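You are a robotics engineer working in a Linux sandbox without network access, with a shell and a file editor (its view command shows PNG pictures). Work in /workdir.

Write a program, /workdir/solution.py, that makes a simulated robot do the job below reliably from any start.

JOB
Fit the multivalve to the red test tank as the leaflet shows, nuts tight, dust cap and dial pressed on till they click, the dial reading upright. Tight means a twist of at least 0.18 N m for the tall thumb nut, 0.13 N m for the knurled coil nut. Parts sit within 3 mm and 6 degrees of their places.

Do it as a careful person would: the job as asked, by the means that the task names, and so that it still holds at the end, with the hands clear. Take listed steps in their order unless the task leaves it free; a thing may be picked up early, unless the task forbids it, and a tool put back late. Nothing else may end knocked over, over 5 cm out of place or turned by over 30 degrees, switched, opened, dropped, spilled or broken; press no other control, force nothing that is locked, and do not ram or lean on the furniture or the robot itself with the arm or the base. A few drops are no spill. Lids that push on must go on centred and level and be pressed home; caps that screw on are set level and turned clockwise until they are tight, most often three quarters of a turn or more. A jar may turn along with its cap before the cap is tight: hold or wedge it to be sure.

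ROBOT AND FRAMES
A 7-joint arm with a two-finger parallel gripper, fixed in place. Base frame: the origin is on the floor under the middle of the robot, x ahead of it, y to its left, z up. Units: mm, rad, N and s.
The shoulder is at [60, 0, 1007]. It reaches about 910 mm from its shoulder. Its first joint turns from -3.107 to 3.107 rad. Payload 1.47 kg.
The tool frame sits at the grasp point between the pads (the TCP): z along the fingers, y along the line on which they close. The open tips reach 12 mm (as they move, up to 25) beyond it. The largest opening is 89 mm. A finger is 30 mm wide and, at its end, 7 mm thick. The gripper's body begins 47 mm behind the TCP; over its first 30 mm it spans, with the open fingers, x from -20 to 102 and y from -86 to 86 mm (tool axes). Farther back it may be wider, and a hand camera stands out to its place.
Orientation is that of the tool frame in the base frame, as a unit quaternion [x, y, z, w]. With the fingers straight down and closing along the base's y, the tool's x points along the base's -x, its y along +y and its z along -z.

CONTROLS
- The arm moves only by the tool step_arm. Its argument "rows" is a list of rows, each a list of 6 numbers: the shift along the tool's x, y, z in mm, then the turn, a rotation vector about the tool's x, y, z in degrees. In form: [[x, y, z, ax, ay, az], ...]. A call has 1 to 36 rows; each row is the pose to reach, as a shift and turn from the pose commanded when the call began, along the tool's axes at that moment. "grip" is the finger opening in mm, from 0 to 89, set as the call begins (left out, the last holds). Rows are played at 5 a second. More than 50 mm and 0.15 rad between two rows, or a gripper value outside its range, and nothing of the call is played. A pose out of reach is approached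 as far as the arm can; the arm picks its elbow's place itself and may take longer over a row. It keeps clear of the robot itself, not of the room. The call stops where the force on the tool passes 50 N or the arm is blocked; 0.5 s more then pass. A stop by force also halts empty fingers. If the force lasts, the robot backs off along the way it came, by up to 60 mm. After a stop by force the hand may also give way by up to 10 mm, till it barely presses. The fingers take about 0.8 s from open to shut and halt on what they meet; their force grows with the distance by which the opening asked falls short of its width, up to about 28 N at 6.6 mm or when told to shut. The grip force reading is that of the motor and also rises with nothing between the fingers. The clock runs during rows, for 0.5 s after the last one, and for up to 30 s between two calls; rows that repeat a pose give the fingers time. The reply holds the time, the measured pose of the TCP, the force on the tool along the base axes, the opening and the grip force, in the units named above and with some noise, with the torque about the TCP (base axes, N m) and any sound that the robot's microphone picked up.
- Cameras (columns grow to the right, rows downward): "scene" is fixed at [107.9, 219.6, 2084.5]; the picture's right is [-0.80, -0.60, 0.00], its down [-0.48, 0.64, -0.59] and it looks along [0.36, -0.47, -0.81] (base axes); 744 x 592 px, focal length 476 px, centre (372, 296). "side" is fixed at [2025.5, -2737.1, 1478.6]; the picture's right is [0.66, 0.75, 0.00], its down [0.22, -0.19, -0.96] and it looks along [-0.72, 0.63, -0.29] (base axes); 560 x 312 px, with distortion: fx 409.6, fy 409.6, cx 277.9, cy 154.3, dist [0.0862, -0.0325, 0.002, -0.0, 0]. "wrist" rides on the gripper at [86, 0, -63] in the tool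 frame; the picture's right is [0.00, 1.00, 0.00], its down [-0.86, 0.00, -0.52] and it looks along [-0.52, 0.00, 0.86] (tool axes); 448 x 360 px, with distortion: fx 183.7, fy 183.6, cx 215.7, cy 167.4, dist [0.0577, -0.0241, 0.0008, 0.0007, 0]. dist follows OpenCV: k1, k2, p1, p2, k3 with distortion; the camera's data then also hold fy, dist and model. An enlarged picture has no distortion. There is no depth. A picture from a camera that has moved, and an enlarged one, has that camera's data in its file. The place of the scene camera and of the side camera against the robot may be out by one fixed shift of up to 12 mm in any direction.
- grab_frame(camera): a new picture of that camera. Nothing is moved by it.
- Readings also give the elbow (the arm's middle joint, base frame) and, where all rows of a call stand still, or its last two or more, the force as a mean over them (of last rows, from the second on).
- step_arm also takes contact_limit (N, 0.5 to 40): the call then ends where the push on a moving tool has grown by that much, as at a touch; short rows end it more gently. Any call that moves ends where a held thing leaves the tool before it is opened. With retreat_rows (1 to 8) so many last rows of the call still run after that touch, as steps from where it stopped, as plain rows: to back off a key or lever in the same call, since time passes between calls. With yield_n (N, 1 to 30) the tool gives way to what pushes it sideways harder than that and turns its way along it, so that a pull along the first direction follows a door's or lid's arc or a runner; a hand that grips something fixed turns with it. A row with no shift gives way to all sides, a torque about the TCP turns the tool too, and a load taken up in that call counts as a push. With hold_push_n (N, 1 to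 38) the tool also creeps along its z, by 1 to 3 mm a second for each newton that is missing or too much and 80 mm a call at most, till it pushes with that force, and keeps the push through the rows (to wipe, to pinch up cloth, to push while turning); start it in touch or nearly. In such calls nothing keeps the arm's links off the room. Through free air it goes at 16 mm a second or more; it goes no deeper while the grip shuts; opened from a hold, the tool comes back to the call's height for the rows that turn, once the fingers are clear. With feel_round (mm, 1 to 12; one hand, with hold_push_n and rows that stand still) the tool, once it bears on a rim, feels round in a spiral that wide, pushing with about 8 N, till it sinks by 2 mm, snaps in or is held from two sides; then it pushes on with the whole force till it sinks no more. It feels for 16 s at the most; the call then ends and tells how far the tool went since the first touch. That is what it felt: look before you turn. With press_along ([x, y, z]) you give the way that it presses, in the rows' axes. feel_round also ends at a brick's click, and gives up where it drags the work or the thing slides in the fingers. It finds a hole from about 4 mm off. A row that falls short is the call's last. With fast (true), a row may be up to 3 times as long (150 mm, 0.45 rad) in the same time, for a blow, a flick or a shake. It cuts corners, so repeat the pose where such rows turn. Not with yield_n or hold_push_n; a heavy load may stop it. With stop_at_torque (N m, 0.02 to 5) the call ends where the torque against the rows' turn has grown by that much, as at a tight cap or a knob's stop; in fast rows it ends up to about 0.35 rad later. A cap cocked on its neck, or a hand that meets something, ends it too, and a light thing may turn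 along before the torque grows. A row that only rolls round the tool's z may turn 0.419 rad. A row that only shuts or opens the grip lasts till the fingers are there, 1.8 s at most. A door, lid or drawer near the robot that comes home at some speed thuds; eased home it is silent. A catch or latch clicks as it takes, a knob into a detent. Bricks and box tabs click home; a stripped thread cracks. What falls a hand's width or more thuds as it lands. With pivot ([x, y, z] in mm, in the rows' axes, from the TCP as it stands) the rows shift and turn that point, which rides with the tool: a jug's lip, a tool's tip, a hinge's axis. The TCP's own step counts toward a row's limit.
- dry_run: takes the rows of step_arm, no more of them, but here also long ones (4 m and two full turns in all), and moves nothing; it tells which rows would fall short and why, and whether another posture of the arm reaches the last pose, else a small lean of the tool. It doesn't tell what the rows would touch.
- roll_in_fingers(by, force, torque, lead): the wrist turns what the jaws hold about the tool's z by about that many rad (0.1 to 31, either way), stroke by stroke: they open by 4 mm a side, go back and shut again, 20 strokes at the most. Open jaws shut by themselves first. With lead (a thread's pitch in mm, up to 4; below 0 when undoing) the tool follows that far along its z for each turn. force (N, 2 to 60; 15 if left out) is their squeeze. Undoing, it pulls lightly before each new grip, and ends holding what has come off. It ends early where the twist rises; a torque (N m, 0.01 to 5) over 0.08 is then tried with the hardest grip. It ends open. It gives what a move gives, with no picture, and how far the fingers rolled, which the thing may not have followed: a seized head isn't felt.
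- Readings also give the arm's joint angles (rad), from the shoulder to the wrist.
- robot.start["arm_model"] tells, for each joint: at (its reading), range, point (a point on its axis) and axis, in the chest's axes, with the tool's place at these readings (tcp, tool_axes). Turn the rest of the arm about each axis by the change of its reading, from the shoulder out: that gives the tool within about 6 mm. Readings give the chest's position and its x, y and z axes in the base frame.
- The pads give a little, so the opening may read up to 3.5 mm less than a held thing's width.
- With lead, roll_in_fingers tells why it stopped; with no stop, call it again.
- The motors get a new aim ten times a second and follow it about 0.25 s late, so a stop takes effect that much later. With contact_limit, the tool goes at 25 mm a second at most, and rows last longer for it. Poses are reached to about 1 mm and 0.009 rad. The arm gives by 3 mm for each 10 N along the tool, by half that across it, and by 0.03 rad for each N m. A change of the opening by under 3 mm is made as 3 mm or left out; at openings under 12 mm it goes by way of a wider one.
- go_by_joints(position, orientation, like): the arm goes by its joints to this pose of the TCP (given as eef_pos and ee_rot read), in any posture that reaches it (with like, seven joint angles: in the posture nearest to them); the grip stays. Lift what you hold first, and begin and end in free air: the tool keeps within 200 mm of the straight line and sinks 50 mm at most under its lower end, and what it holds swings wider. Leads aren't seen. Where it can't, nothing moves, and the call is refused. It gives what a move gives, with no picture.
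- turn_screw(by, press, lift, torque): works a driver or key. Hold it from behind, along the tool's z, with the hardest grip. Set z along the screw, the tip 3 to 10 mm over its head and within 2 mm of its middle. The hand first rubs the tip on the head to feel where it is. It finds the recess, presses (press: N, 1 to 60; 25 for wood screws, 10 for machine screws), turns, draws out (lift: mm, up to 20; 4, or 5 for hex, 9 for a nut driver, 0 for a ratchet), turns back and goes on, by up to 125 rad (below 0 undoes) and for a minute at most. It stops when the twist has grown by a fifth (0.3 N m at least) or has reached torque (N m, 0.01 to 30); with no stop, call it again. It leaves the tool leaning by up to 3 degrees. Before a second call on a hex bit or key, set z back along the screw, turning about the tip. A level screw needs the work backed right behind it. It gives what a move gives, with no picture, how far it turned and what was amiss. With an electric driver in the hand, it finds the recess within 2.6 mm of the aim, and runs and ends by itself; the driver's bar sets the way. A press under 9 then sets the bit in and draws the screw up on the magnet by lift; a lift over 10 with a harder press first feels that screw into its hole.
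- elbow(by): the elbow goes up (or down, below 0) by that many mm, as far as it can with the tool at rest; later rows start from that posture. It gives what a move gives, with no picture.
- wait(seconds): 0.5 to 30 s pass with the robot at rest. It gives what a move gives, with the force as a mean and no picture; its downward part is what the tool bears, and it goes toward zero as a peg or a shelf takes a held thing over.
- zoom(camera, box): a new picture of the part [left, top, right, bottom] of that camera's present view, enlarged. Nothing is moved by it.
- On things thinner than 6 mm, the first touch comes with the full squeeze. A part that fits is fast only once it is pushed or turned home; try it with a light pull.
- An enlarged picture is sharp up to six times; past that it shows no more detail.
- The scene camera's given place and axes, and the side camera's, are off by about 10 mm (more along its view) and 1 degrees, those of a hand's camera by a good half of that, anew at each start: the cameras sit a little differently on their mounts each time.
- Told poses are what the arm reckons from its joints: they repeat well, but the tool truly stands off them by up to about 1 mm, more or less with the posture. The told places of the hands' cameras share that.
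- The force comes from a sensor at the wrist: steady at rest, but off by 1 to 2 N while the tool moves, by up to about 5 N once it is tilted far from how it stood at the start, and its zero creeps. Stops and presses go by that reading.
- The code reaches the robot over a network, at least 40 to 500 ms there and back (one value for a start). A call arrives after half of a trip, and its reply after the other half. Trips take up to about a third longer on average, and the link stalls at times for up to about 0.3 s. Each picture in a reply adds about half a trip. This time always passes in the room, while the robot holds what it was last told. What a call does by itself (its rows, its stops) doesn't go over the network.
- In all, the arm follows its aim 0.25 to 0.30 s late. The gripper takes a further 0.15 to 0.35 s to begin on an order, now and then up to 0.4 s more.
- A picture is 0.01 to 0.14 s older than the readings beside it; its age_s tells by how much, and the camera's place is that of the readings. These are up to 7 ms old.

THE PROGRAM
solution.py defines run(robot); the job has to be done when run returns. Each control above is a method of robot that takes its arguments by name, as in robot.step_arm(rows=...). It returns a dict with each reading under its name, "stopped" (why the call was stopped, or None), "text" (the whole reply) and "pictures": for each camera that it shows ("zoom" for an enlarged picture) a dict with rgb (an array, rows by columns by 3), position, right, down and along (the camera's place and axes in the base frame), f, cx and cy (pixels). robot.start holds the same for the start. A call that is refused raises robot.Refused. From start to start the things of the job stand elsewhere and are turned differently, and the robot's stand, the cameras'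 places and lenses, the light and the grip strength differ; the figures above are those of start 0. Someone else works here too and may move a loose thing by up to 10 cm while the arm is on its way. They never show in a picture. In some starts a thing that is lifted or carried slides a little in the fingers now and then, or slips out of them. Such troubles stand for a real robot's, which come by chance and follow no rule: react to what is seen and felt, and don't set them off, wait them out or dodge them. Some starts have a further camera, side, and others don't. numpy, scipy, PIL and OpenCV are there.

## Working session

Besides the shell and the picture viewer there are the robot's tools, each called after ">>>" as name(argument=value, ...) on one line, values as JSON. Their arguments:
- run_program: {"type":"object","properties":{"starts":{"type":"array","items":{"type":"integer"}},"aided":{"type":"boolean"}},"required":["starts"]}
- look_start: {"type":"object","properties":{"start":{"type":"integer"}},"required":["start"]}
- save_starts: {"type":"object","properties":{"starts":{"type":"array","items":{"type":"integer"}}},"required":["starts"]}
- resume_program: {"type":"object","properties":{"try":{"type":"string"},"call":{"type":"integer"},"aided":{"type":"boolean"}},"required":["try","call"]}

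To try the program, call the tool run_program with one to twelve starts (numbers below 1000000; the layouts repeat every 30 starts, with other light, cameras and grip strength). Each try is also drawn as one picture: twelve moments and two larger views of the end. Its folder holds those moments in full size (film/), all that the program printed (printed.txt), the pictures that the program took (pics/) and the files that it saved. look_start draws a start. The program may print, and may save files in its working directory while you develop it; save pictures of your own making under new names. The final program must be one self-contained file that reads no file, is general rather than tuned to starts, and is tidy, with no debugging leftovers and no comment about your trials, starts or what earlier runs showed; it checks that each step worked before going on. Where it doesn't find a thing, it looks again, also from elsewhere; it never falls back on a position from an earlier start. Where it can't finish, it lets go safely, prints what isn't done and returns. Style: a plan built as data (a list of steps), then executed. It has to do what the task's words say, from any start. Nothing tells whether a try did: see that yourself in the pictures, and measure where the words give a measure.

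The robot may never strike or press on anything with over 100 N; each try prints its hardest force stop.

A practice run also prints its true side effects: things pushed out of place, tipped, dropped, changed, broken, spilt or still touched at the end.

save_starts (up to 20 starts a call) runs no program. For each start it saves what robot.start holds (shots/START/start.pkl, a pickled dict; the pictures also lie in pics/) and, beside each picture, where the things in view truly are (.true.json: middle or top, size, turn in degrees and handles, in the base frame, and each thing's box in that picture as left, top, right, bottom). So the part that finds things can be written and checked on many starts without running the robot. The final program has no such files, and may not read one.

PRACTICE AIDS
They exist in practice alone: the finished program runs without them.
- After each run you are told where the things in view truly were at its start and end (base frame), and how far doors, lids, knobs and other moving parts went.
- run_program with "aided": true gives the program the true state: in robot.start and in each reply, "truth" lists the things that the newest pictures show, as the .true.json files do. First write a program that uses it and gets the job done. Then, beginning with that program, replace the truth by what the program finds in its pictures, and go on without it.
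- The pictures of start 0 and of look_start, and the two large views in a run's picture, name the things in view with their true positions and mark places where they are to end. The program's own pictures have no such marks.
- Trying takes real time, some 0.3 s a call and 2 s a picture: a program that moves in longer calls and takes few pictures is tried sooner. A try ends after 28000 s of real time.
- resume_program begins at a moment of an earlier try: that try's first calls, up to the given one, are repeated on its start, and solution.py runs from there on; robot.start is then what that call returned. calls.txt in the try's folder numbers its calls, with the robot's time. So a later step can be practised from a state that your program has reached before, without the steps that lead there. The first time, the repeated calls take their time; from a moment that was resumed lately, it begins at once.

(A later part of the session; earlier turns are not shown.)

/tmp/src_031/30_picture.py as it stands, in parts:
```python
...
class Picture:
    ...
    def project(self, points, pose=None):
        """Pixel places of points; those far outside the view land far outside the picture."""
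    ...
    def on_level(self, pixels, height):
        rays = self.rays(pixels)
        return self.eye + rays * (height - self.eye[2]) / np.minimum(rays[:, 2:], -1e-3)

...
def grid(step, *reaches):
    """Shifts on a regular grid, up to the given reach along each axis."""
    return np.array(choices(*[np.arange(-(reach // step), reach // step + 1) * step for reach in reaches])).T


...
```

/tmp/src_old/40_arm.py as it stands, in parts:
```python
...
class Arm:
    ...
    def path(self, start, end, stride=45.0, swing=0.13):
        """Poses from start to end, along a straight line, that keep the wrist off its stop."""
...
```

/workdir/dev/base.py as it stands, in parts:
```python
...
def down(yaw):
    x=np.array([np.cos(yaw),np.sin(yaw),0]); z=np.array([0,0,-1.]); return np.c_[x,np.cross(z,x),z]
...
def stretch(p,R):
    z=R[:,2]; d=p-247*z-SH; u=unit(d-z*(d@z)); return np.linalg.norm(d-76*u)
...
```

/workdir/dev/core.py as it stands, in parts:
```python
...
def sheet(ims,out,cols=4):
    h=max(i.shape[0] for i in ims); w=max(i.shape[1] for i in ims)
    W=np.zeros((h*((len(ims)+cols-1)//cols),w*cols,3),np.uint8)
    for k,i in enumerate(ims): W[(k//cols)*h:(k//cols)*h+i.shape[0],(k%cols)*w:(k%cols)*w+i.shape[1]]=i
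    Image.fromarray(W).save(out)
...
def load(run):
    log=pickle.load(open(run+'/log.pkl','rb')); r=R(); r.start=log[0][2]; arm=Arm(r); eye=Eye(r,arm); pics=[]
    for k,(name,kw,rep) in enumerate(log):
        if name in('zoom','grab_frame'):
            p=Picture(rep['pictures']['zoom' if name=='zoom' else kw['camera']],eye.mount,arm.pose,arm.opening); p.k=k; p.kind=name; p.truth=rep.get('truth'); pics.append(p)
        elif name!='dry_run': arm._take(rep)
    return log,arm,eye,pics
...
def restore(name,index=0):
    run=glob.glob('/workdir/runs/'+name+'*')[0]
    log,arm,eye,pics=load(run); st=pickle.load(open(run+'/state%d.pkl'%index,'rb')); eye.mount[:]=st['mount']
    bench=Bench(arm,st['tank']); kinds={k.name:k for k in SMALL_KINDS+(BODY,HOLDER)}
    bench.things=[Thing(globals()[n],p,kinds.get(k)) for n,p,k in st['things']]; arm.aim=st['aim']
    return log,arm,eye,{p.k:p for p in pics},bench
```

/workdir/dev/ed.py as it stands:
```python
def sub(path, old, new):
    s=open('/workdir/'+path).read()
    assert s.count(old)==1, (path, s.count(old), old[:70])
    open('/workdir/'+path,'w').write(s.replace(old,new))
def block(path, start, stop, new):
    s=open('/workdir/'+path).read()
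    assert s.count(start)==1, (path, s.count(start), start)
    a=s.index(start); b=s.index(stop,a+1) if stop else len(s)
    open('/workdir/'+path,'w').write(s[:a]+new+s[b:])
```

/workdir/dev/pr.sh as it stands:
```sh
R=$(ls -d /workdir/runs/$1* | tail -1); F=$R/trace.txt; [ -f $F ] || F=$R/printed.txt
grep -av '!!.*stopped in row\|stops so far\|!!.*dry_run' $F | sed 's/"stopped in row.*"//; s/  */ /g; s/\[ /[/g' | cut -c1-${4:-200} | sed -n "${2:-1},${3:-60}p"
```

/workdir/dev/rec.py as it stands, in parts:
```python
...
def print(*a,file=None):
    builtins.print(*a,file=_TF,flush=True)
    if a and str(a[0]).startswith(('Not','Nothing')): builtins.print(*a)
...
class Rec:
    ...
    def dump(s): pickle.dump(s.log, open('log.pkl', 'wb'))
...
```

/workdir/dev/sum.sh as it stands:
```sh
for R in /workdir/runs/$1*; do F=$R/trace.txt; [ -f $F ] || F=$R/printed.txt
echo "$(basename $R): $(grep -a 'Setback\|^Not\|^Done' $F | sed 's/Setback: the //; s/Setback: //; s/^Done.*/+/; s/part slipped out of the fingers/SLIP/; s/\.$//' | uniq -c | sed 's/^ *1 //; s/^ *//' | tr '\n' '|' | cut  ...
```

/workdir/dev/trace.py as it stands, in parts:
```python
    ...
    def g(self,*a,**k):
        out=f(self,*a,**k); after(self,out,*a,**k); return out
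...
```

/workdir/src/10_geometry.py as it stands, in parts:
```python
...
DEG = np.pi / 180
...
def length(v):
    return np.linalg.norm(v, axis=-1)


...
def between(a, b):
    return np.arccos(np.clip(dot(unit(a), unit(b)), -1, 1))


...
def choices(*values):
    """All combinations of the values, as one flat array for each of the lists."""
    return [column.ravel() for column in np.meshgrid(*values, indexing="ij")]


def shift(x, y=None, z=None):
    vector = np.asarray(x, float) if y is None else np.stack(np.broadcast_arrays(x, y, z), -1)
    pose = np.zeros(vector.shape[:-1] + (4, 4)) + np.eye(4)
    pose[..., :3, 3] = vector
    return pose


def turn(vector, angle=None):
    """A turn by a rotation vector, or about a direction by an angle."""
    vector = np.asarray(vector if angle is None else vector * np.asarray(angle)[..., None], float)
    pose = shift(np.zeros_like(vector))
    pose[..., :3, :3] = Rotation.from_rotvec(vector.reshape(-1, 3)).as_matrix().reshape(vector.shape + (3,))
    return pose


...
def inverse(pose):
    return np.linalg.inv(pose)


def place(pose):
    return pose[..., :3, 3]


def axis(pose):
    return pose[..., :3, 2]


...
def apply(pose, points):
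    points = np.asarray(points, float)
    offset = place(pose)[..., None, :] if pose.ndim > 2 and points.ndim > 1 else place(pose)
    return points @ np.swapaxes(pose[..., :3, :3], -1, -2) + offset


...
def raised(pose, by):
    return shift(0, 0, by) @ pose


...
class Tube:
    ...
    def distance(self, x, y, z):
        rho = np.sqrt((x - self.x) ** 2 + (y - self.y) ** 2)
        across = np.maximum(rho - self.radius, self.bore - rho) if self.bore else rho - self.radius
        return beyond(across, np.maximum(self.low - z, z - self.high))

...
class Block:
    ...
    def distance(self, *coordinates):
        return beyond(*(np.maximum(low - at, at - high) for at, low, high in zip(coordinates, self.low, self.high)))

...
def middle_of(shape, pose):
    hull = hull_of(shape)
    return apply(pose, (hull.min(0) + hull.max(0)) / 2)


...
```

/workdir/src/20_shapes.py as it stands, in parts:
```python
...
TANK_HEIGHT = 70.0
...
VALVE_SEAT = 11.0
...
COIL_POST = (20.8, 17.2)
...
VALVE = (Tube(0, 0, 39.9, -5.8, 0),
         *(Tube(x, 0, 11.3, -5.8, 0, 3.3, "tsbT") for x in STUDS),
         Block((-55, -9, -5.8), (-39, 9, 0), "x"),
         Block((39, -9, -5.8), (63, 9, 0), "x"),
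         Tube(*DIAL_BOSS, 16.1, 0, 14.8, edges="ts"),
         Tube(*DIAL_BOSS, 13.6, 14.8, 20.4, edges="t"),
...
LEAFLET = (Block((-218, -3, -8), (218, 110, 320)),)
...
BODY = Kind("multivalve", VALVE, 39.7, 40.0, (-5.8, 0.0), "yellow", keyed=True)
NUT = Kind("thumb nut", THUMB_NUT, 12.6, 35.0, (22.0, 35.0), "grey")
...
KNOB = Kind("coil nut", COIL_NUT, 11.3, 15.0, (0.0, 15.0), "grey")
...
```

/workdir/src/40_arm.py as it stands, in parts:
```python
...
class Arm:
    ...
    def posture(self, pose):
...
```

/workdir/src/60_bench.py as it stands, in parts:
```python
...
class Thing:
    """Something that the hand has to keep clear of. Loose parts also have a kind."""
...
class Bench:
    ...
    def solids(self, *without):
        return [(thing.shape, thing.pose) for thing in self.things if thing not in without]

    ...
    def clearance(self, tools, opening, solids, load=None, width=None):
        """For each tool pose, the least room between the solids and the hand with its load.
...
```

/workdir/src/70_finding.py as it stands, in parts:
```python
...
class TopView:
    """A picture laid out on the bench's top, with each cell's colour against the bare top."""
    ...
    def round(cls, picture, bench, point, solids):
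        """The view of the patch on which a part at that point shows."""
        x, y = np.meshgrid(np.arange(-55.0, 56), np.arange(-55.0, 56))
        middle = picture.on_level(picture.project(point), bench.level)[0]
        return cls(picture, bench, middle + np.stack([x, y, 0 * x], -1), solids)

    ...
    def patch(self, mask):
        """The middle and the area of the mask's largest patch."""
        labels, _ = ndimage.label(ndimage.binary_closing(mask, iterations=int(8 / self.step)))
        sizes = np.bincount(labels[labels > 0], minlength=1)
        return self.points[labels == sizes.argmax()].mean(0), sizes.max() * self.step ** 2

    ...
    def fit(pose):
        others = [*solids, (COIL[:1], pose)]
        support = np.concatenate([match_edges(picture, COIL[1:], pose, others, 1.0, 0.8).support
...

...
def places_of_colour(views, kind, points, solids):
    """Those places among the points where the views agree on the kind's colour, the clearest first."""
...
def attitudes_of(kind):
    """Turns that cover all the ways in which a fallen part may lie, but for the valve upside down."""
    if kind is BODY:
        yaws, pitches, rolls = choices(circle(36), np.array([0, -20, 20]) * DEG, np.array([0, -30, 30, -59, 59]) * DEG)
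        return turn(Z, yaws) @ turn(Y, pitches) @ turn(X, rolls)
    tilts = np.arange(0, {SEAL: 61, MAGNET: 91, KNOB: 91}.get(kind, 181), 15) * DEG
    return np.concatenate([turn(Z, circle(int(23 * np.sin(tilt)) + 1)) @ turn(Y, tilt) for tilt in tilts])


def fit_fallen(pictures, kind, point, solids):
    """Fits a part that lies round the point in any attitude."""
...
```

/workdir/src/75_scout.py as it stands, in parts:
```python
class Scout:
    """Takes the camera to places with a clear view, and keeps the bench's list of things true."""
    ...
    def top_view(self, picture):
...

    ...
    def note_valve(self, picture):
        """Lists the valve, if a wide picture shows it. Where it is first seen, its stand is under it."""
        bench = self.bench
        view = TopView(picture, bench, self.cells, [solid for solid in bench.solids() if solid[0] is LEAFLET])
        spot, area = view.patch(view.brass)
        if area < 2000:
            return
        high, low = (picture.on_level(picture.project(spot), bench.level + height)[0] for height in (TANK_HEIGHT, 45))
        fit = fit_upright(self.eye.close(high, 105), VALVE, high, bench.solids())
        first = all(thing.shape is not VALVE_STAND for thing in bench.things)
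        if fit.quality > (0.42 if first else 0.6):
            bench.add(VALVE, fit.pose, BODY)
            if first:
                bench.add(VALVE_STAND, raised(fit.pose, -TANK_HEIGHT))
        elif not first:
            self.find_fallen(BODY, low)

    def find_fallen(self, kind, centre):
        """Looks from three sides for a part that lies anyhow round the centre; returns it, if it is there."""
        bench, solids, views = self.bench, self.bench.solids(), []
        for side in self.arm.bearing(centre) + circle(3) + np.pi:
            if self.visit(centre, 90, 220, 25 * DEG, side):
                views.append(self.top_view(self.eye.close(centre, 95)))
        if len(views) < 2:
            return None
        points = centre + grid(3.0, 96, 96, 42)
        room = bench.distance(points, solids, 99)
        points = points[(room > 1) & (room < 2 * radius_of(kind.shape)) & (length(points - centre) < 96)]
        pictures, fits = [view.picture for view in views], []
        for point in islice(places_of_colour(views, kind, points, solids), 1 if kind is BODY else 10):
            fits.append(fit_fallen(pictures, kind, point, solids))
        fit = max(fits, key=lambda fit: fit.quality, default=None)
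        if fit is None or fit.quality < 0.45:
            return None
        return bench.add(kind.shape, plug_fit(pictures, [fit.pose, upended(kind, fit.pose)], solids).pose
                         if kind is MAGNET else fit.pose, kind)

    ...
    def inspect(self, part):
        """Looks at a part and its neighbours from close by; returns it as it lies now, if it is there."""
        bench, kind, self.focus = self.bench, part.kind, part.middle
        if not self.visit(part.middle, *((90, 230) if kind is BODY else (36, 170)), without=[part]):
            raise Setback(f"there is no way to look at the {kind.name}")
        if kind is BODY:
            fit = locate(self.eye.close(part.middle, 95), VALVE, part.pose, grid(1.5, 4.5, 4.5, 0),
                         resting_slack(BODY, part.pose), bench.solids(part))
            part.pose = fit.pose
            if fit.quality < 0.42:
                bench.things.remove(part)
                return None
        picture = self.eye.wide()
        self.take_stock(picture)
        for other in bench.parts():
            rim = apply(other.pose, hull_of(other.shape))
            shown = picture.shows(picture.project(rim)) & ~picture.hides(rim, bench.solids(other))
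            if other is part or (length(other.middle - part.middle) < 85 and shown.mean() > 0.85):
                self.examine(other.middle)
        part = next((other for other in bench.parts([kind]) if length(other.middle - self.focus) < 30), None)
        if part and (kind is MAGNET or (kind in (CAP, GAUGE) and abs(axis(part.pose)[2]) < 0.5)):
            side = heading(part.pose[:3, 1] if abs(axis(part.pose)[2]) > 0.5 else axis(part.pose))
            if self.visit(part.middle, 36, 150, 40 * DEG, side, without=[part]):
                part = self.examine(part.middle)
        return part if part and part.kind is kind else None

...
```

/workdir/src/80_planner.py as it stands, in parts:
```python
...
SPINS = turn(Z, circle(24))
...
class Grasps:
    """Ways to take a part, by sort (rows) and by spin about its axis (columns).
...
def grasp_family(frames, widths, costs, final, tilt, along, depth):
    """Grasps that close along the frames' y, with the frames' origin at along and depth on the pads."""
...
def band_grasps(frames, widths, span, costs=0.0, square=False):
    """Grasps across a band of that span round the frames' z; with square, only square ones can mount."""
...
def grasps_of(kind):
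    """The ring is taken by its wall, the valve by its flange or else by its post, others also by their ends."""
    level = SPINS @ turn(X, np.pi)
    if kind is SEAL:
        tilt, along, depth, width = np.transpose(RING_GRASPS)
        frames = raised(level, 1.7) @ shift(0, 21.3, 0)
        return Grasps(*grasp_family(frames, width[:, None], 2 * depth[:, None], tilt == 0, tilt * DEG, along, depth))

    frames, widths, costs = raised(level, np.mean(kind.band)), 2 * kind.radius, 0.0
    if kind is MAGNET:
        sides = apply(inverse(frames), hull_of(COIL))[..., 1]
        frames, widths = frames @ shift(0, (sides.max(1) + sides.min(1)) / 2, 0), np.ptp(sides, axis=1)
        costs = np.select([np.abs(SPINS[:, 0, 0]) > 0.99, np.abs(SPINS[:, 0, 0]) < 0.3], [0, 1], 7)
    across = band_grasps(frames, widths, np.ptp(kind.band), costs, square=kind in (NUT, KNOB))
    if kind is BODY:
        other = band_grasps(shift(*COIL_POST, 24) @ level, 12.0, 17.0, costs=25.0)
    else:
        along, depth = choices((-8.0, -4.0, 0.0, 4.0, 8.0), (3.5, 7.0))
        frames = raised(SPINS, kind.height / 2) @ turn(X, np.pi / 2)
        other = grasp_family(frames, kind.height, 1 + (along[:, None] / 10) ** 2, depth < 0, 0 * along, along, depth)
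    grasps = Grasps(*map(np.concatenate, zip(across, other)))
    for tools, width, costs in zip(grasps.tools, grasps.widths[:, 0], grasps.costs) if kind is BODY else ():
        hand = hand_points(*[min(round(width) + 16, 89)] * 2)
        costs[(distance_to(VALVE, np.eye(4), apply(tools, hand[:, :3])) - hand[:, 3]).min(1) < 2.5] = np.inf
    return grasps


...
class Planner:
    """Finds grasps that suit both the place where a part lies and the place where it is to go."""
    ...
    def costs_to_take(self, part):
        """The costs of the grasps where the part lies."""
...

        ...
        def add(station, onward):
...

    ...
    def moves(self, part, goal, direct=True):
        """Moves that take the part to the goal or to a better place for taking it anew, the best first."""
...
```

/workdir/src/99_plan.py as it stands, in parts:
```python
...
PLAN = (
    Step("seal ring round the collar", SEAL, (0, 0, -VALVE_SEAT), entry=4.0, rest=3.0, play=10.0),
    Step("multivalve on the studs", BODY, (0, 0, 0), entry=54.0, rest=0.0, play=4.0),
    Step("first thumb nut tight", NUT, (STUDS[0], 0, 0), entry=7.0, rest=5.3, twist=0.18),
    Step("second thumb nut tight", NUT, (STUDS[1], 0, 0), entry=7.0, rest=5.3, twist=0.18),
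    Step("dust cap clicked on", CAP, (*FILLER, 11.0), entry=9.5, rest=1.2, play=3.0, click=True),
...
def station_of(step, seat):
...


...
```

>>> run_program(starts=[0,1,3,4,5,12,14,15], aided=true)

```text
start 0: the program ran to its end; ended at 339 s after 193 calls; force stops 0; side effects: none; picture: runs/038_start0/film.png
truly, at the start (base frame, mm): seal ring middle [746.0, -152.0, 753.0], turned -45.0 degrees; multivalve middle [908.0, -88.0, 799.0], turned -45.0 degrees; valve coil middle [575.0, 217.0, 754.0], turned 79.0 degrees; tall thumb nut middle [773.0, -60.0, 753.0], turned 175.0 degrees; tall thumb nut middle [595.0, 118.0, 753.0], turned -162.0 degrees; dust cap middle [450.0, 61.0, 748.0], turned -84.0 degrees; level dial middle [644.0, 150.0, 748.0], turned 41.0 degrees; knurled coil nut middle [576.0, 6.0, 747.0], turned -159.0 degrees
truly, at the end (base frame, mm): seal ring middle [728.0, 35.0, 812.0], turned -44.0 degrees; multivalve middle [898.0, 19.0, 770.0], turned -80.0 degrees; valve coil middle [575.0, 217.0, 754.0], turned 79.0 degrees; tall thumb nut middle [650.0, -89.0, 752.0], turned 16.0 degrees; tall thumb nut middle [595.0, 118.0, 753.0], turned -162.0 degrees; dust cap middle [450.0, 61.0, 748.0], turned -84.0 degrees; level dial middle [644.0, 150.0, 748.0], turned 41.0 degrees; knurled coil nut middle [576.0, 6.0, 747.0], turned -159.0 degrees; multivalve leaflet middle [986.0, 138.0, 873.0], turned -36.0 degrees
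Not done: multivalve on the studs, first thumb nut tight, second thumb nut tight, dust cap clicked on, dial clicked on upright, coil on its post, coil nut tight

start 1: the program ran to its end; ended at 309 s after 153 calls; force stops 0; side effects: none; picture: runs/038_start1/film.png
truly, at the start (base frame, mm): seal ring middle [677.0, -79.0, 753.0], turned -36.0 degrees; multivalve middle [837.0, -17.0, 799.0], turned -45.0 degrees; valve coil middle [570.0, 202.0, 754.0], turned -118.0 degrees; tall thumb nut middle [603.0, 264.0, 753.0], turned -180.0 degrees; tall thumb nut middle [571.0, -66.0, 753.0], turned 98.0 degrees; dust cap middle [785.0, -73.0, 748.0], turned 60.0 degrees; level dial middle [513.0, 48.0, 748.0], turned 108.0 degrees; knurled coil nut middle [760.0, -173.0, 747.0], turned 81.0 degrees
truly, at the end (base frame, mm): multivalve middle [661.0, 103.0, 810.0], turned -45.0 degrees; valve coil middle [570.0, 202.0, 754.0], turned -118.0 degrees; tall thumb nut middle [603.0, 264.0, 753.0], turned -180.0 degrees; tall thumb nut middle [571.0, -66.0, 753.0], turned 98.0 degrees; dust cap middle [785.0, -73.0, 748.0], turned 60.0 degrees; level dial middle [513.0, 48.0, 748.0], turned 108.0 degrees; knurled coil nut middle [760.0, -173.0, 747.0], turned 81.0 degrees; multivalve leaflet middle [900.0, 258.0, 873.0], turned -41.0 degrees
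Not ok end

start 3: the program ran to its end; ended at 332 s after 165 calls; force stops 0; side effects: none; picture: runs/038_start3/film.png
truly, at the start (base frame, mm): seal ring middle [675.0, -152.0, 753.0], turned -45.0 degrees; multivalve middle [837.0, -88.0, 799.0], turned -45.0 degrees; valve coil middle [670.0, 249.0, 754.0], turned 45.0 degrees; tall thumb nut middle [443.0, 142.0, 753.0], turned 20.0 degrees; tall thumb nut middle [452.0, 53.0, 753.0], turned -34.0 degrees; dust cap middle [605.0, 153.0, 748.0], turned 131.0 degrees; level dial middle [779.0, -173.0, 748.0], turned -137.0 degrees; knurled coil nut middle [516.0, 89.0, 747.0], turned 22.0 degrees
truly, at the end (base frame, mm): multivalve middle [661.0, 33.0, 810.0], turned -45.0 degrees; valve coil middle [670.0, 249.0, 754.0], turned 45.0 degrees; tall thumb nut middle [443.0, 142.0, 753.0], turned 20.0 degrees; tall thumb nut middle [452.0, 53.0, 753.0], turned -34.0 degrees; dust cap middle [605.0, 153.0, 748.0], turned 131.0 degrees; level dial middle [779.0, -173.0, 748.0], turned -137.0 degrees; knurled coil nut middle [516.0, 89.0, 747.0], turned 22.0 degrees; multivalve leaflet middle [937.0, 162.0, 873.0], turned -39.0 degrees
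Not ok end

start 4: the program ran to its end; ended at 984 s after 421 calls; force stops 0; side effects: none; picture: runs/038_start4/film.png
truly, at the start (base frame, mm): seal ring middle [635.0, -46.0, 753.0], turned -46.0 degrees; multivalve middle [802.0, 19.0, 799.0], turned -45.0 degrees; valve coil middle [458.0, 159.0, 754.0], turned 13.0 degrees; tall thumb nut middle [527.0, 277.0, 753.0], turned 89.0 degrees; tall thumb nut middle [621.0, 342.0, 753.0], turned -141.0 degrees; dust cap middle [586.0, 308.0, 748.0], turned -178.0 degrees; level dial middle [707.0, 231.0, 748.0], turned -45.0 degrees; knurled coil nut middle [494.0, 227.0, 747.0], turned 142.0 degrees
truly, at the end (base frame, mm): seal ring middle [623.0, 141.0, 812.0], turned -48.0 degrees; multivalve middle [804.0, 171.0, 778.0], turned -133.0 degrees; valve coil middle [458.0, 159.0, 754.0], turned 13.0 degrees; tall thumb nut middle [527.0, 277.0, 753.0], turned 89.0 degrees; tall thumb nut middle [621.0, 342.0, 753.0], turned -141.0 degrees; dust cap middle [586.0, 308.0, 748.0], turned -178.0 degrees; level dial middle [707.0, 231.0, 748.0], turned -45.0 degrees; knurled coil nut middle [494.0, 227.0, 747.0], turned 142.0 degrees
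Not done: multivalve on the studs, first thumb nut tight, second thumb nut tight, dust cap clicked on, dial clicked on upright, coil on its post, coil nut tight

start 5: the program ran to its end; ended at 763 s after 316 calls; force stops 0; side effects: none; picture: runs/038_start5/film.png
truly, at the start (base frame, mm): seal ring middle [677.0, 23.0, 753.0], turned -4.0 degrees; multivalve middle [754.0, 180.0, 799.0], turned 0.0 degrees; valve coil middle [574.0, 287.0, 754.0], turned -11.0 degrees; tall thumb nut middle [389.0, 243.0, 753.0], turned -124.0 degrees; tall thumb nut middle [600.0, -27.0, 753.0], turned -109.0 degrees; dust cap middle [764.0, -3.0, 748.0], turned -132.0 degrees; level dial middle [462.0, 9.0, 748.0], turned 16.0 degrees; knurled coil nut middle [410.0, 76.0, 747.0], turned 1.0 degrees; multivalve leaflet middle [550.0, 448.0, 873.0], turned -2.0 degrees
truly, at the end (base frame, mm): seal ring middle [540.0, 139.0, 812.0], turned -5.0 degrees; multivalve middle [650.0, 88.0, 779.0], turned 15.0 degrees; valve coil middle [574.0, 287.0, 754.0], turned -11.0 degrees; tall thumb nut middle [389.0, 243.0, 753.0], turned -124.0 degrees; tall thumb nut middle [600.0, -27.0, 753.0], turned -109.0 degrees; dust cap middle [764.0, -3.0, 748.0], turned -132.0 degrees; level dial middle [462.0, 9.0, 748.0], turned 16.0 degrees; knurled coil nut middle [410.0, 76.0, 747.0], turned 1.0 degrees; multivalve leaflet middle [550.0, 448.0, 873.0], turned -2.0 degrees
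Not done: multivalve on the studs, first thumb nut tight, second thumb nut tight, dust cap clicked on, dial clicked on upright, coil on its post, coil nut tight

start 12: the program ran to its end; ended at 511 s after 282 calls; force stops 0; side effects: none; picture: runs/038_start12/film.png
truly, at the start (base frame, mm): seal ring middle [605.0, -81.0, 753.0], turned -45.0 degrees; multivalve middle [767.0, -17.0, 799.0], turned -45.0 degrees; valve coil middle [389.0, 86.0, 754.0], turned -93.0 degrees; tall thumb nut middle [433.0, 37.0, 753.0], turned 177.0 degrees; tall thumb nut middle [369.0, 247.0, 753.0], turned -162.0 degrees; dust cap middle [512.0, 203.0, 748.0], turned -15.0 degrees; level dial middle [391.0, 177.0, 748.0], turned -161.0 degrees; knurled coil nut middle [479.0, 7.0, 747.0], turned -60.0 degrees; multivalve leaflet middle [777.0, 283.0, 873.0], turned -59.0 degrees
truly, at the end (base frame, mm): seal ring middle [587.0, 106.0, 812.0], turned -41.0 degrees; multivalve middle [817.0, 69.0, 770.0], turned -105.0 degrees; valve coil middle [389.0, 86.0, 754.0], turned -93.0 degrees; tall thumb nut middle [433.0, 37.0, 753.0], turned 177.0 degrees; tall thumb nut middle [369.0, 247.0, 753.0], turned -162.0 degrees; dust cap middle [512.0, 203.0, 748.0], turned -15.0 degrees; level dial middle [391.0, 177.0, 748.0], turned -161.0 degrees; knurled coil nut middle [479.0, 7.0, 747.0], turned -60.0 degrees; multivalve leaflet middle [807.0, 302.0, 873.0], turned -51.0 degrees
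Not done: multivalve on the studs, first thumb nut tight, second thumb nut tight, dust cap clicked on, dial clicked on upright, coil on its post, coil nut tight

start 14: the program ran to its end; ended at 619 s after 228 calls; force stops 0; side effects: none; picture: runs/038_start14/film.png
truly, at the start (base frame, mm): seal ring middle [370.0, 265.0, 753.0], turned -90.0 degrees; multivalve middle [530.0, 196.0, 799.0], turned -90.0 degrees; valve coil middle [444.0, 546.0, 754.0], turned -167.0 degrees; tall thumb nut middle [538.0, 549.0, 753.0], turned 148.0 degrees; tall thumb nut middle [361.0, 404.0, 753.0], turned -97.0 degrees; dust cap middle [541.0, 298.0, 748.0], turned 85.0 degrees; level dial middle [632.0, 360.0, 748.0], turned -173.0 degrees; knurled coil nut middle [402.0, 643.0, 747.0], turned -4.0 degrees; multivalve leaflet middle [788.0, 393.0, 873.0], turned -89.0 degrees
truly, at the end (base frame, mm): seal ring middle [490.0, 410.0, 812.0], turned -92.0 degrees; multivalve middle [490.0, 406.0, 810.0], turned -89.0 degrees; valve coil middle [444.0, 546.0, 754.0], turned -167.0 degrees; tall thumb nut middle [344.0, 482.0, 752.0], turned -143.0 degrees; tall thumb nut middle [361.0, 404.0, 753.0], turned -97.0 degrees; dust cap middle [541.0, 298.0, 748.0], turned 85.0 degrees; level dial middle [632.0, 360.0, 748.0], turned -173.0 degrees; knurled coil nut middle [402.0, 643.0, 747.0], turned -4.0 degrees; multivalve leaflet middle [788.0, 393.0, 873.0], turned -89.0 degrees
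Not ok end

start 15: the program ran to its end; ended at 316 s after 165 calls; force stops 0; side effects: none; picture: runs/038_start15/film.png
truly, at the start (base frame, mm): seal ring middle [713.0, -193.0, 753.0], turned -48.0 degrees; multivalve middle [873.0, -123.0, 799.0], turned -45.0 degrees; valve coil middle [611.0, 155.0, 754.0], turned -82.0 degrees; tall thumb nut middle [468.0, -12.0, 753.0], turned 169.0 degrees; tall thumb nut middle [542.0, -46.0, 753.0], turned 91.0 degrees; dust cap middle [520.0, 162.0, 748.0], turned -29.0 degrees; level dial middle [529.0, 70.0, 748.0], turned -63.0 degrees; knurled coil nut middle [434.0, 39.0, 747.0], turned -144.0 degrees
truly, at the end (base frame, mm): seal ring middle [693.0, 0.0, 812.0], turned -50.0 degrees; multivalve middle [823.0, 1.0, 774.0], turned -49.0 degrees; valve coil middle [611.0, 155.0, 754.0], turned -82.0 degrees; tall thumb nut middle [468.0, -12.0, 753.0], turned 169.0 degrees; tall thumb nut middle [542.0, -46.0, 753.0], turned 91.0 degrees; dust cap middle [520.0, 162.0, 748.0], turned -29.0 degrees; level dial middle [529.0, 70.0, 748.0], turned -63.0 degrees; knurled coil nut middle [434.0, 39.0, 747.0], turned -144.0 degrees; multivalve leaflet middle [873.0, 211.0, 873.0], turned -53.0 degrees
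Not done: multivalve on the studs, first thumb nut tight, second thumb nut tight, dust cap clicked on, dial clicked on upright, coil on its post, coil nut tight
```

```bash
cd /workdir; sh dev/sum.sh 038 | sed 's/Not done.*|//' | cut -c1-330; grep -a "DROP\|fallen" runs/038_*/trace.txt | sed 's/runs.038_//; s/.trace.txt//; s/multivalve//; s/array//' | awk -F: '{c[$1]++; if(c[$1]<=4) print}' | cut -c1-150
```

```text
038_start0: +|induced|11 there is no way to take the multivalve| [193 t339] end real 692
038_start1: SLIP|+|induced|+|Not ok end| [153 t308] end real 569
038_start12: +|induced|multivalve was not found| [282 t510] end real 885
038_start14: +|induced|+|Not ok end| [228 t618] end real 1129
038_start15: +|induced|11 there is no way to take the multivalve| [165 t315] end real 654
038_start3: +|induced|+|Not ok end| [165 t332] end real 738
038_start4: +|induced|multivalve was not found| [421 t984] end real 1682
038_start5: +|induced|multivalve was not found| [316 t763] end real 1368
start0:[99 t179] DROP  [83. 77. 68.] -> [([131.0, 107.0, -42.0], 59)]
start0:[118 t201]   fallen  ['0.59/1200'] (([131., 108., -38.]), 59, '') 65 s
start1:[103 t204] DROP  [83. 77. 93.] -> [([109.0, 108.0, -40.0], 59)]
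start1:[122 t229]   fallen  ['0.63/1346'] (([110., 106., -40.]), 60, '') 81 s
start12:[77 t166] DROP  [35. 34. 93.] -> [([189.0, 137.0, -40.0], 59)]
start12:[183 t344]   fallen  [] None 19 s
start12:[279 t504]   fallen  [] None 18 s
start14:[95 t216] DROP  [134.  65.  68.] -> [([145.0, 138.0, -40.0], 59)]
start14:[114 t244]   fallen  ['0.40/1385'] None 92 s
start14:[137 t318]   fallen  ['0.42/1391'] None 80 s
start14:[155 t378]   fallen  ['0.45/1353'] None 52 s
start15:[72 t140] DROP  [99. 74. 68.] -> [([92.0, 92.0, -36.0], 61)]
start15:[91 t164]   fallen  ['0.61/1290'] (([ 92.,  93., -36.]), 61, '') 85 s
start3:[75 t132] DROP  [178.  51.  67.] -> [([130.0, 31.0, -40.0], 59)]
start3:[94 t153]   fallen  ['0.45/1223'] None 55 s
start3:[116 t214]   fallen  ['0.43/1276'] None 99 s
start3:[135 t268]   fallen  ['0.50/1302'] (([130.,  33., -39.]), 60, '') 70 s
start4:[68 t139] DROP  [23. 23. 93.] -> [([107.0, 149.0, -32.0], 155)]
start4:[97 t181]   fallen  ['0.28/1217'] None 64 s
start4:[118 t228]   fallen  ['0.30/1208'] None 94 s
start4:[138 t281]   fallen  ['0.28/1223'] None 82 s
start5:[76 t140] DROP  [85. 17. 93.] -> [([110.0, -51.0, -31.0], 82)]
start5:[95 t164]   fallen  ['0.22/1252'] None 89 s
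start5:[116 t221]   fallen  ['0.26/1131'] None 96 s
start5:[135 t272]   fallen  ['0.24/1306'] None 74 s
```

```bash
cd /workdir && cat > /tmp/q.py <<'E'
import sys; sys.path.insert(0,'/workdir/dev')
from core import *
ims=[]
for n in (0,15,4,5,14,12):
    run='/workdir/runs/038_start%d'%n; m=pickle.load(open(run+'/meta.pkl','rb')); log,arm,eye,pics=load(run); P={p.k:p for p in pics}
    if n==12:
        k=[p for p in pics if p.k>80 and p.kind=='grab_frame' and any(o['name']=='multivalve' for o in p.truth or [])][1]; print(k.k); ims.append(k.rgb)
    else: ims.append(P[m['fallen'][0]['calls'][0]].rgb)
sheet(ims,'/tmp/a.png',3)
E
python3 /tmp/q.py; sh dev/pr.sh 038_start1 1 600 140 | grep -a -A16 "fallen mult" | head -20
```

```text
89
[91 t164] fallen multivalve ['0.61/1290'] (array([92., 93., -36.]), 61, '') 85 s
[93 t190] visit [92, 93] 230 True
[96 t190] see [25, 90] [('coil nut', 0, 1.42), ('thumb nut', 0, 0.91)]
[99 t190] see [31, 89] [('coil nut', 0, 1.37), ('dial', 0, 1.28)]
Setback: there is no way to take the multivalve.
[103 t207] visit [91, 94] 230 True
Setback: there is no way to take the multivalve.
[111 t220] visit [91, 94] 230 True
Setback: there is no way to take the multivalve.
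[117 t229] visit [91, 94] 230 True
Setback: there is no way to take the multivalve.
[123 t239] visit [91, 94] 230 True
Setback: there is no way to take the multivalve.
[129 t251] visit [91, 93] 230 True
Setback: there is no way to take the multivalve.
[135 t263] visit [91, 94] 230 True
Setback: there is no way to take the multivalve.
```

View /tmp/a.png

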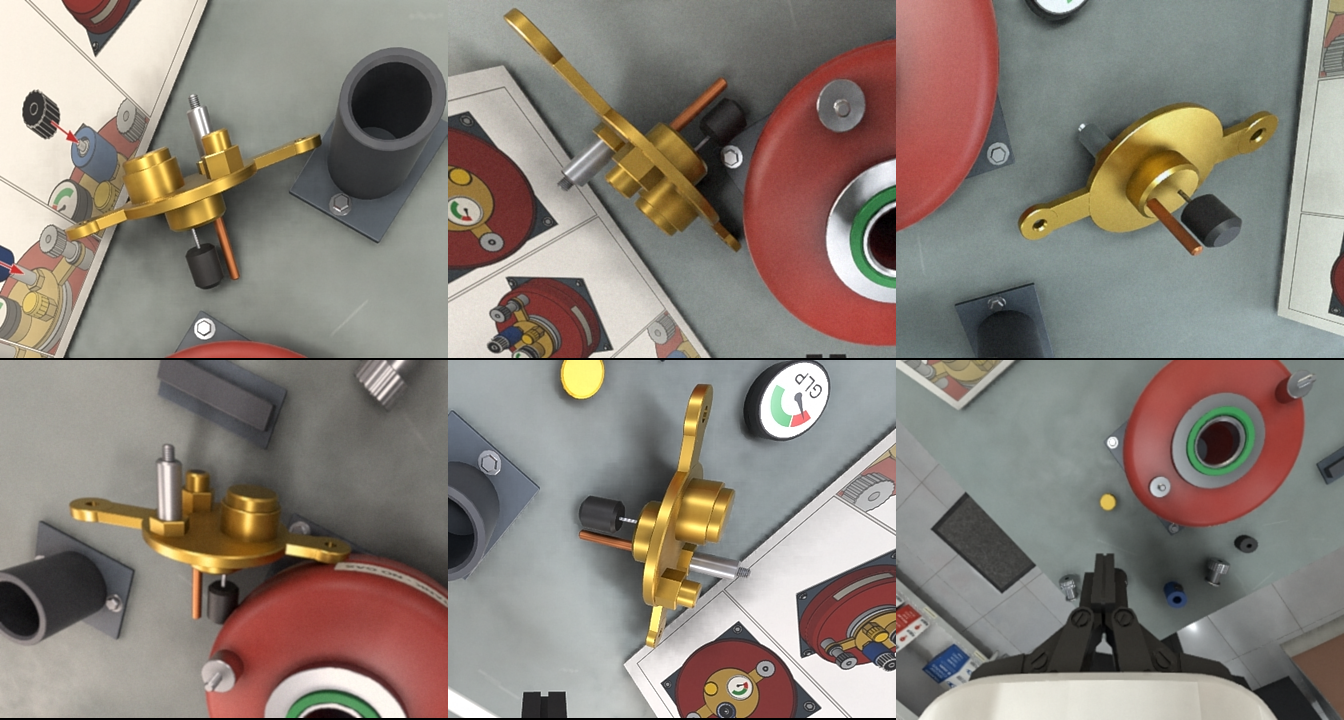

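```bash
cd /workdir && cat > /tmp/e.py <<'E'
import sys; sys.path.insert(0,'/workdir/dev')
from ed import *
P='src/80_planner.py'
block(P,"    across = band_grasps(frames","    for tools, width, costs in zip",'''    families = [band_grasps(frames, widths, np.ptp(kind.band), costs, square=kind in (NUT, KNOB))]
    if kind is BODY:
        families.append(band_grasps(shift(*COIL_POST, 24) @ level, 12.0, 17.0, costs=25.0))
        tilt, along, depth = choices(np.arange(-60, 61, 15) * DEG, (-6.0, 0.0, 6.0), (5.0, 9.0))
        frames = SPINS @ shift(0, kind.radius - 3, np.mean(kind.band)) @ turn(X, np.pi / 2)
        families.append(grasp_family(frames, np.ptp(kind.band), 35 - depth[:, None], depth < 0, tilt, along, depth))
    else:
        along, depth = choices((-8.0, -4.0, 0.0, 4.0, 8.0), (3.5, 7.0))
        frames = raised(SPINS, kind.height / 2) @ turn(X, np.pi / 2)
        families.append(grasp_family(frames, kind.height, 1 + (along[:, None] / 10) ** 2, depth < 0, 0 * along, along, depth))
    grasps = Grasps(*map(np.concatenate, zip(*families)))
''')
sub(P,'''    """The ring is taken by its wall, the valve by its flange or else by its post, others also by their ends."""''','''    """The ring is taken by its wall, other parts across; also by their ends, or the valve by its post or rim."""''')
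sub('src/70_finding.py',"np.array([0, -30, 30, -59, 59]) * DEG)","np.array([0, 30, 59, 85, 155, 205, 275, 301, 330]) * DEG)")
sub('src/70_finding.py',"may lie, but for the valve upside down.","may lie.")
sub('src/75_scout.py',"fit is None or fit.quality < 0.45","fit is None or fit.quality < (0.36 if kind is BODY else 0.45)")
E
python3 /tmp/e.py; cat > dev/t21.py <<'E'
import sys,time; sys.path.insert(0,'/workdir/dev')
from core import *
for n in sys.argv[1:]:
    run='/workdir/runs/038_start%s'%n; m=pickle.load(open(run+'/meta.pkl','rb')); log,arm,eye,P,bench=restore('038_start%s/'[:-1]%n if 0 else '038_start%s'%n,1)
    f=m['fallen'][0]; bench.things=[Thing(globals()[k],p) for k,p in f['solids']]; solids=bench.solids()
    sc=Scout(arm,eye,bench,[BODY]); pics=[P[k] for k in f['calls']]; views=[sc.top_view(p) for p in pics]
    tr=[o for o in pics[0].truth if o['name']=='multivalve'][0]
    if not os.path.exists('/tmp/v%s.pkl'%n):
        c=f['centre']; pts=c+grid(3.0,96,96,42); room=bench.distance(pts,solids,99); pts=pts[(room>1)&(length(pts-c)<96)]
        pt=next(places_of_colour(views,BODY,pts,solids)); fit=fit_fallen(pics,BODY,pt,solids); pickle.dump((fit.pose,fit.quality,pt),open('/tmp/v%s.pkl'%n,'wb'))
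    pose,q,pt=pickle.load(open('/tmp/v%s.pkl'%n,'rb'))
    print(n,'q %.2f'%q,'pt-origin',(pt-place(pose)).round(),'err',(np.array(tr['centre'])-middle_of(VALVE,pose)).round(),'tilt',tr['tilt'],round(between(axis(pose),Z)/DEG),flush=True)
    valve=bench.add(VALVE,pose,BODY); pl=Planner(arm,bench); here=pl.costs_to_take(valve); g=grasps_of(BODY)
    print('   here',{w:round(here[g.widths==w].min(),1) for w in np.unique(g.widths)})
    t=time.time()
    for mv in islice(pl.moves(valve,station_of(PLAN[1],raised(bench.tank,VALVE_SEAT))),1): print('   move',mv.width,'lean %.0f'%(between(axis(pose@mv.grasp),-Z)/DEG),mv.station.final,apply(inverse(bench.tank),place(mv.station.pose)).round(),'%.0f s'%(time.time()-t))
E
sed -i "s|run=glob.glob('/workdir/runs/'+name+'\*')\[0\]|run=sorted(glob.glob('/workdir/runs/'+name+'*'))[0]|" dev/core.py
(timeout 570 python3 dev/t21.py 0 4 14 > /tmp/o1 2>&1 &  timeout 570 python3 dev/t21.py 15 5 > /tmp/o2 2>&1; cat > /tmp/q.py <<'E'
import sys; sys.path.insert(0,'/workdir/dev')
from core import *
for n in ('12','0'):
    log,arm,eye,P,bench=restore('038_start'+n,1); sc=Scout(arm,eye,bench,[BODY]); L=[s for s in bench.solids() if s[0] is LEAFLET]; out=[]
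    for k,p in P.items():
        if p.kind=='grab_frame' and k>(78 if n=='12' else 100):
            r=[]
            for h in (0,35):
                v=TopView(p,bench,sc.cells+h*Z,L); spot,area=v.patch(v.brass); r.append((int(area),*apply(inverse(bench.tank),spot)[:2].round().astype(int).tolist()))
            out.append(r)
    print(n,out[:16])
E
python3 /tmp/q.py; wait); cat /tmp/o1 /tmp/o2
```

```text
12 [[(0, 25, 52), (0, 25, 52)], [(403, -123, 15), (307, -118, 17)], [(431, -123, 19), (319, -117, 9)], [(503, -126, 21), (379, -111, 6)], [(1827, 208, 99), (2095, 192, 117)], [(243, -137, 18), (187, -105, 16)], [(1179, 210, 103), (1879, 193, 116)], [(1131, 213, 118), (2215, 189, 113)], [(0, 25, 52), (279, 161, 109)], [(1751, 193, 95), (1703, 189, 118)], [(679, -127, 6), (499, -105, 39)], [(0, 25, 52), (0, 25, 52)], [(495, -130, 22), (375, -106, 5)], [(1163, 195, 94), (1675, 189, 117)], [(0, 25, 52), (0, 25, 52)], [(703, -116, 5), (527, -130, 43)]]
0 [[(2003, 155, 103), (2715, 137, 112)], [(2843, 146, 97), (3279, 135, 109)], [(2879, 146, 97), (3307, 136, 109)], [(2867, 146, 97), (3299, 136, 110)], [(2887, 146, 97), (3299, 136, 109)], [(2879, 146, 97), (3331, 135, 109)], [(2871, 146, 97), (3311, 136, 109)], [(2903, 146, 97), (3279, 136, 109)], [(2879, 146, 97), (3283, 135, 109)], [(2883, 146, 97), (3303, 136, 109)], [(2903, 146, 97), (3351, 135, 109)], [(2895, 146, 97), (3315, 135, 109)]]
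0 q 0.59 pt-origin [-4. -1.  3.] err [-0. -1. -3.] tilt 59 59
   here {np.float64(5.8): np.float64(31.3), np.float64(12.0): np.float64(inf), np.float64(79.4): np.float64(inf)}
   move 5.8 lean 33 False [-171.  107.  -34.] 6 s
4 q 0.64 pt-origin [-4. -3.  6.] err [-1.  0.  0.] tilt 155 156
   here {np.float64(5.8): np.float64(inf), np.float64(12.0): np.float64(inf), np.float64(79.4): np.float64(0.8)}
14 q 0.40 pt-origin [-4. -1.  1.] err [-1. -1.  1.] tilt 59 59
   here {np.float64(5.8): np.float64(39.2), np.float64(12.0): np.float64(25.6), np.float64(79.4): np.float64(2.6)}
   move 79.4 lean 20 True [ 0. -0. 11.] 2 s
15 q 0.61 pt-origin [-2. -1.  0.] err [-1. -1. -0.] tilt 61 61
   here {np.float64(5.8): np.float64(inf), np.float64(12.0): np.float64(inf), np.float64(79.4): np.float64(inf)}
5 q 0.36 pt-origin [-4.  1. -0.] err [-0.  2. -3.] tilt 82 84
   here {np.float64(5.8): np.float64(26.2), np.float64(12.0): np.float64(25.2), np.float64(79.4): np.float64(5.3)}
   move 79.4 lean 55 True [ 0.  0. 11.] 2 s
```

```bash
cd /workdir && cat > /tmp/e.py <<'E'
import sys; sys.path.insert(0,'/workdir/dev')
from ed import *
S='src/75_scout.py'
block(S,"        view = TopView(picture, bench, self.cells, [solid","        fit = fit_upright",'''        view = TopView(picture, bench, self.cells + 35 * Z, [solid for solid in bench.solids() if solid[0] is LEAFLET])
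        spot, area = view.patch(view.brass)
        if area < 1200:
            return
        high = picture.on_level(picture.project(spot), bench.level + TANK_HEIGHT)[0]
''')
sub(S,"self.find_fallen(BODY, low)","self.find_fallen(BODY, spot + 10 * Z)")
sub(S,"(0.36 if kind is BODY","(0.34 if kind is BODY")
sub(S,"            if fit.quality < 0.42:\n                bench.things.remove(part)","            if fit.quality < 0.34:\n                bench.things.remove(part)")
E
python3 /tmp/e.py; cat > /tmp/q.py <<'E'
import sys; sys.path.insert(0,'/workdir/dev')
from core import *
n='15'
run='/workdir/runs/038_start%s'%n; m=pickle.load(open(run+'/meta.pkl','rb')); log,arm,eye,P,bench=restore('038_start%s'%n,1)
f=m['fallen'][0]; bench.things=[Thing(globals()[k],p) for k,p in f['solids']]
pose,q,pt=pickle.load(open('/tmp/v%s.pkl'%n,'rb')); g=grasps_of(BODY)
T=(pose@g.tools)[np.isfinite(g.costs)&(g.widths==5.8)]; T=T[between(axis(T),-Z)<58*DEG]; ok=np.isfinite(arm.posture(T).strain)&np.isfinite(arm.posture(raised(T,68)).strain)
print(len(T),ok.sum(),np.isfinite(arm.posture(T).strain).sum(),arm.posture(T).stretch.min()); T=T[ok]
if len(T):
  for (k,p) in f['solids']: print(k,apply(inverse(bench.tank),place(p)).round(),np.sort(bench.clearance(T,12,[(globals()[k],p)])[0])[-3:])
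print(apply(inverse(bench.tank),arm.shoulder),(inverse(bench.tank)@pose).round(2))
E
python3 /tmp/q.py; grep -ah "reach_round\|in hand\|check q" runs/038_start{1,3,14}/trace.txt | grep -av TRUE | cut -c1-110
```

```text
79 0 0 503.4075431683899
[-447.39 -447.4   196.78] [[  0.91   0.38  -0.16  86.87]
 [ -0.06   0.5    0.86 102.74]
 [  0.4   -0.78   0.48 -32.12]
 [  0.     0.     0.     1.  ]]
[95 t186]   reach_round q0.76 n461 [-0.8  0.2 -0.1 -0.   0.   0. ] 
[135 t273]   reach_round q0.72 n443 [ 0.8  0.3  0.8 -0.2 -0.1  0.1] 
[142 t289]   in hand [ 0.37 -0.89  0.3 ] [0.08 0.32 0.1 ] q0.74 
[153 t308]   check q0.67 n424 [-0.   1.5  0.5  0.   0.2  0.1] 
[67 t118]   reach_round q0.73 n465 [-0.9 -0.3 -0.1 -0.   0.1 -0. ] 
[148 t304]   reach_round q0.67 n428 [-0.9 -0.5  0.3  0.3 -0.6  1.2] 
[155 t317]   in hand [0.45 0.04 1.13] [-0.25 -9.56  0.43] q0.49 
[157 t318]   in hand [-0.17  0.1   0.31] [-0.41  0.8   0.78] q0.56 
[165 t332]   check q0.69 n438 [-0.2 -0.1 -0.8 -0.3  0.   0.1] 
[87 t199]   reach_round q0.70 n453 [-0.  -0.4  0.1 -0.   0.3  0.2] 
[211 t567]   reach_round q0.70 n471 [-0.2 -1.3 -0.3  0.1  0.3  0.3] 
[218 t585]   in hand [-1.14 -1.13 -0.42] [-0.41  0.13  0.28] q0.74 
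[228 t618]   check q0.72 n431 [-0.3 -0.5 -0.7 -0.2 -0.4  0.3] 
```

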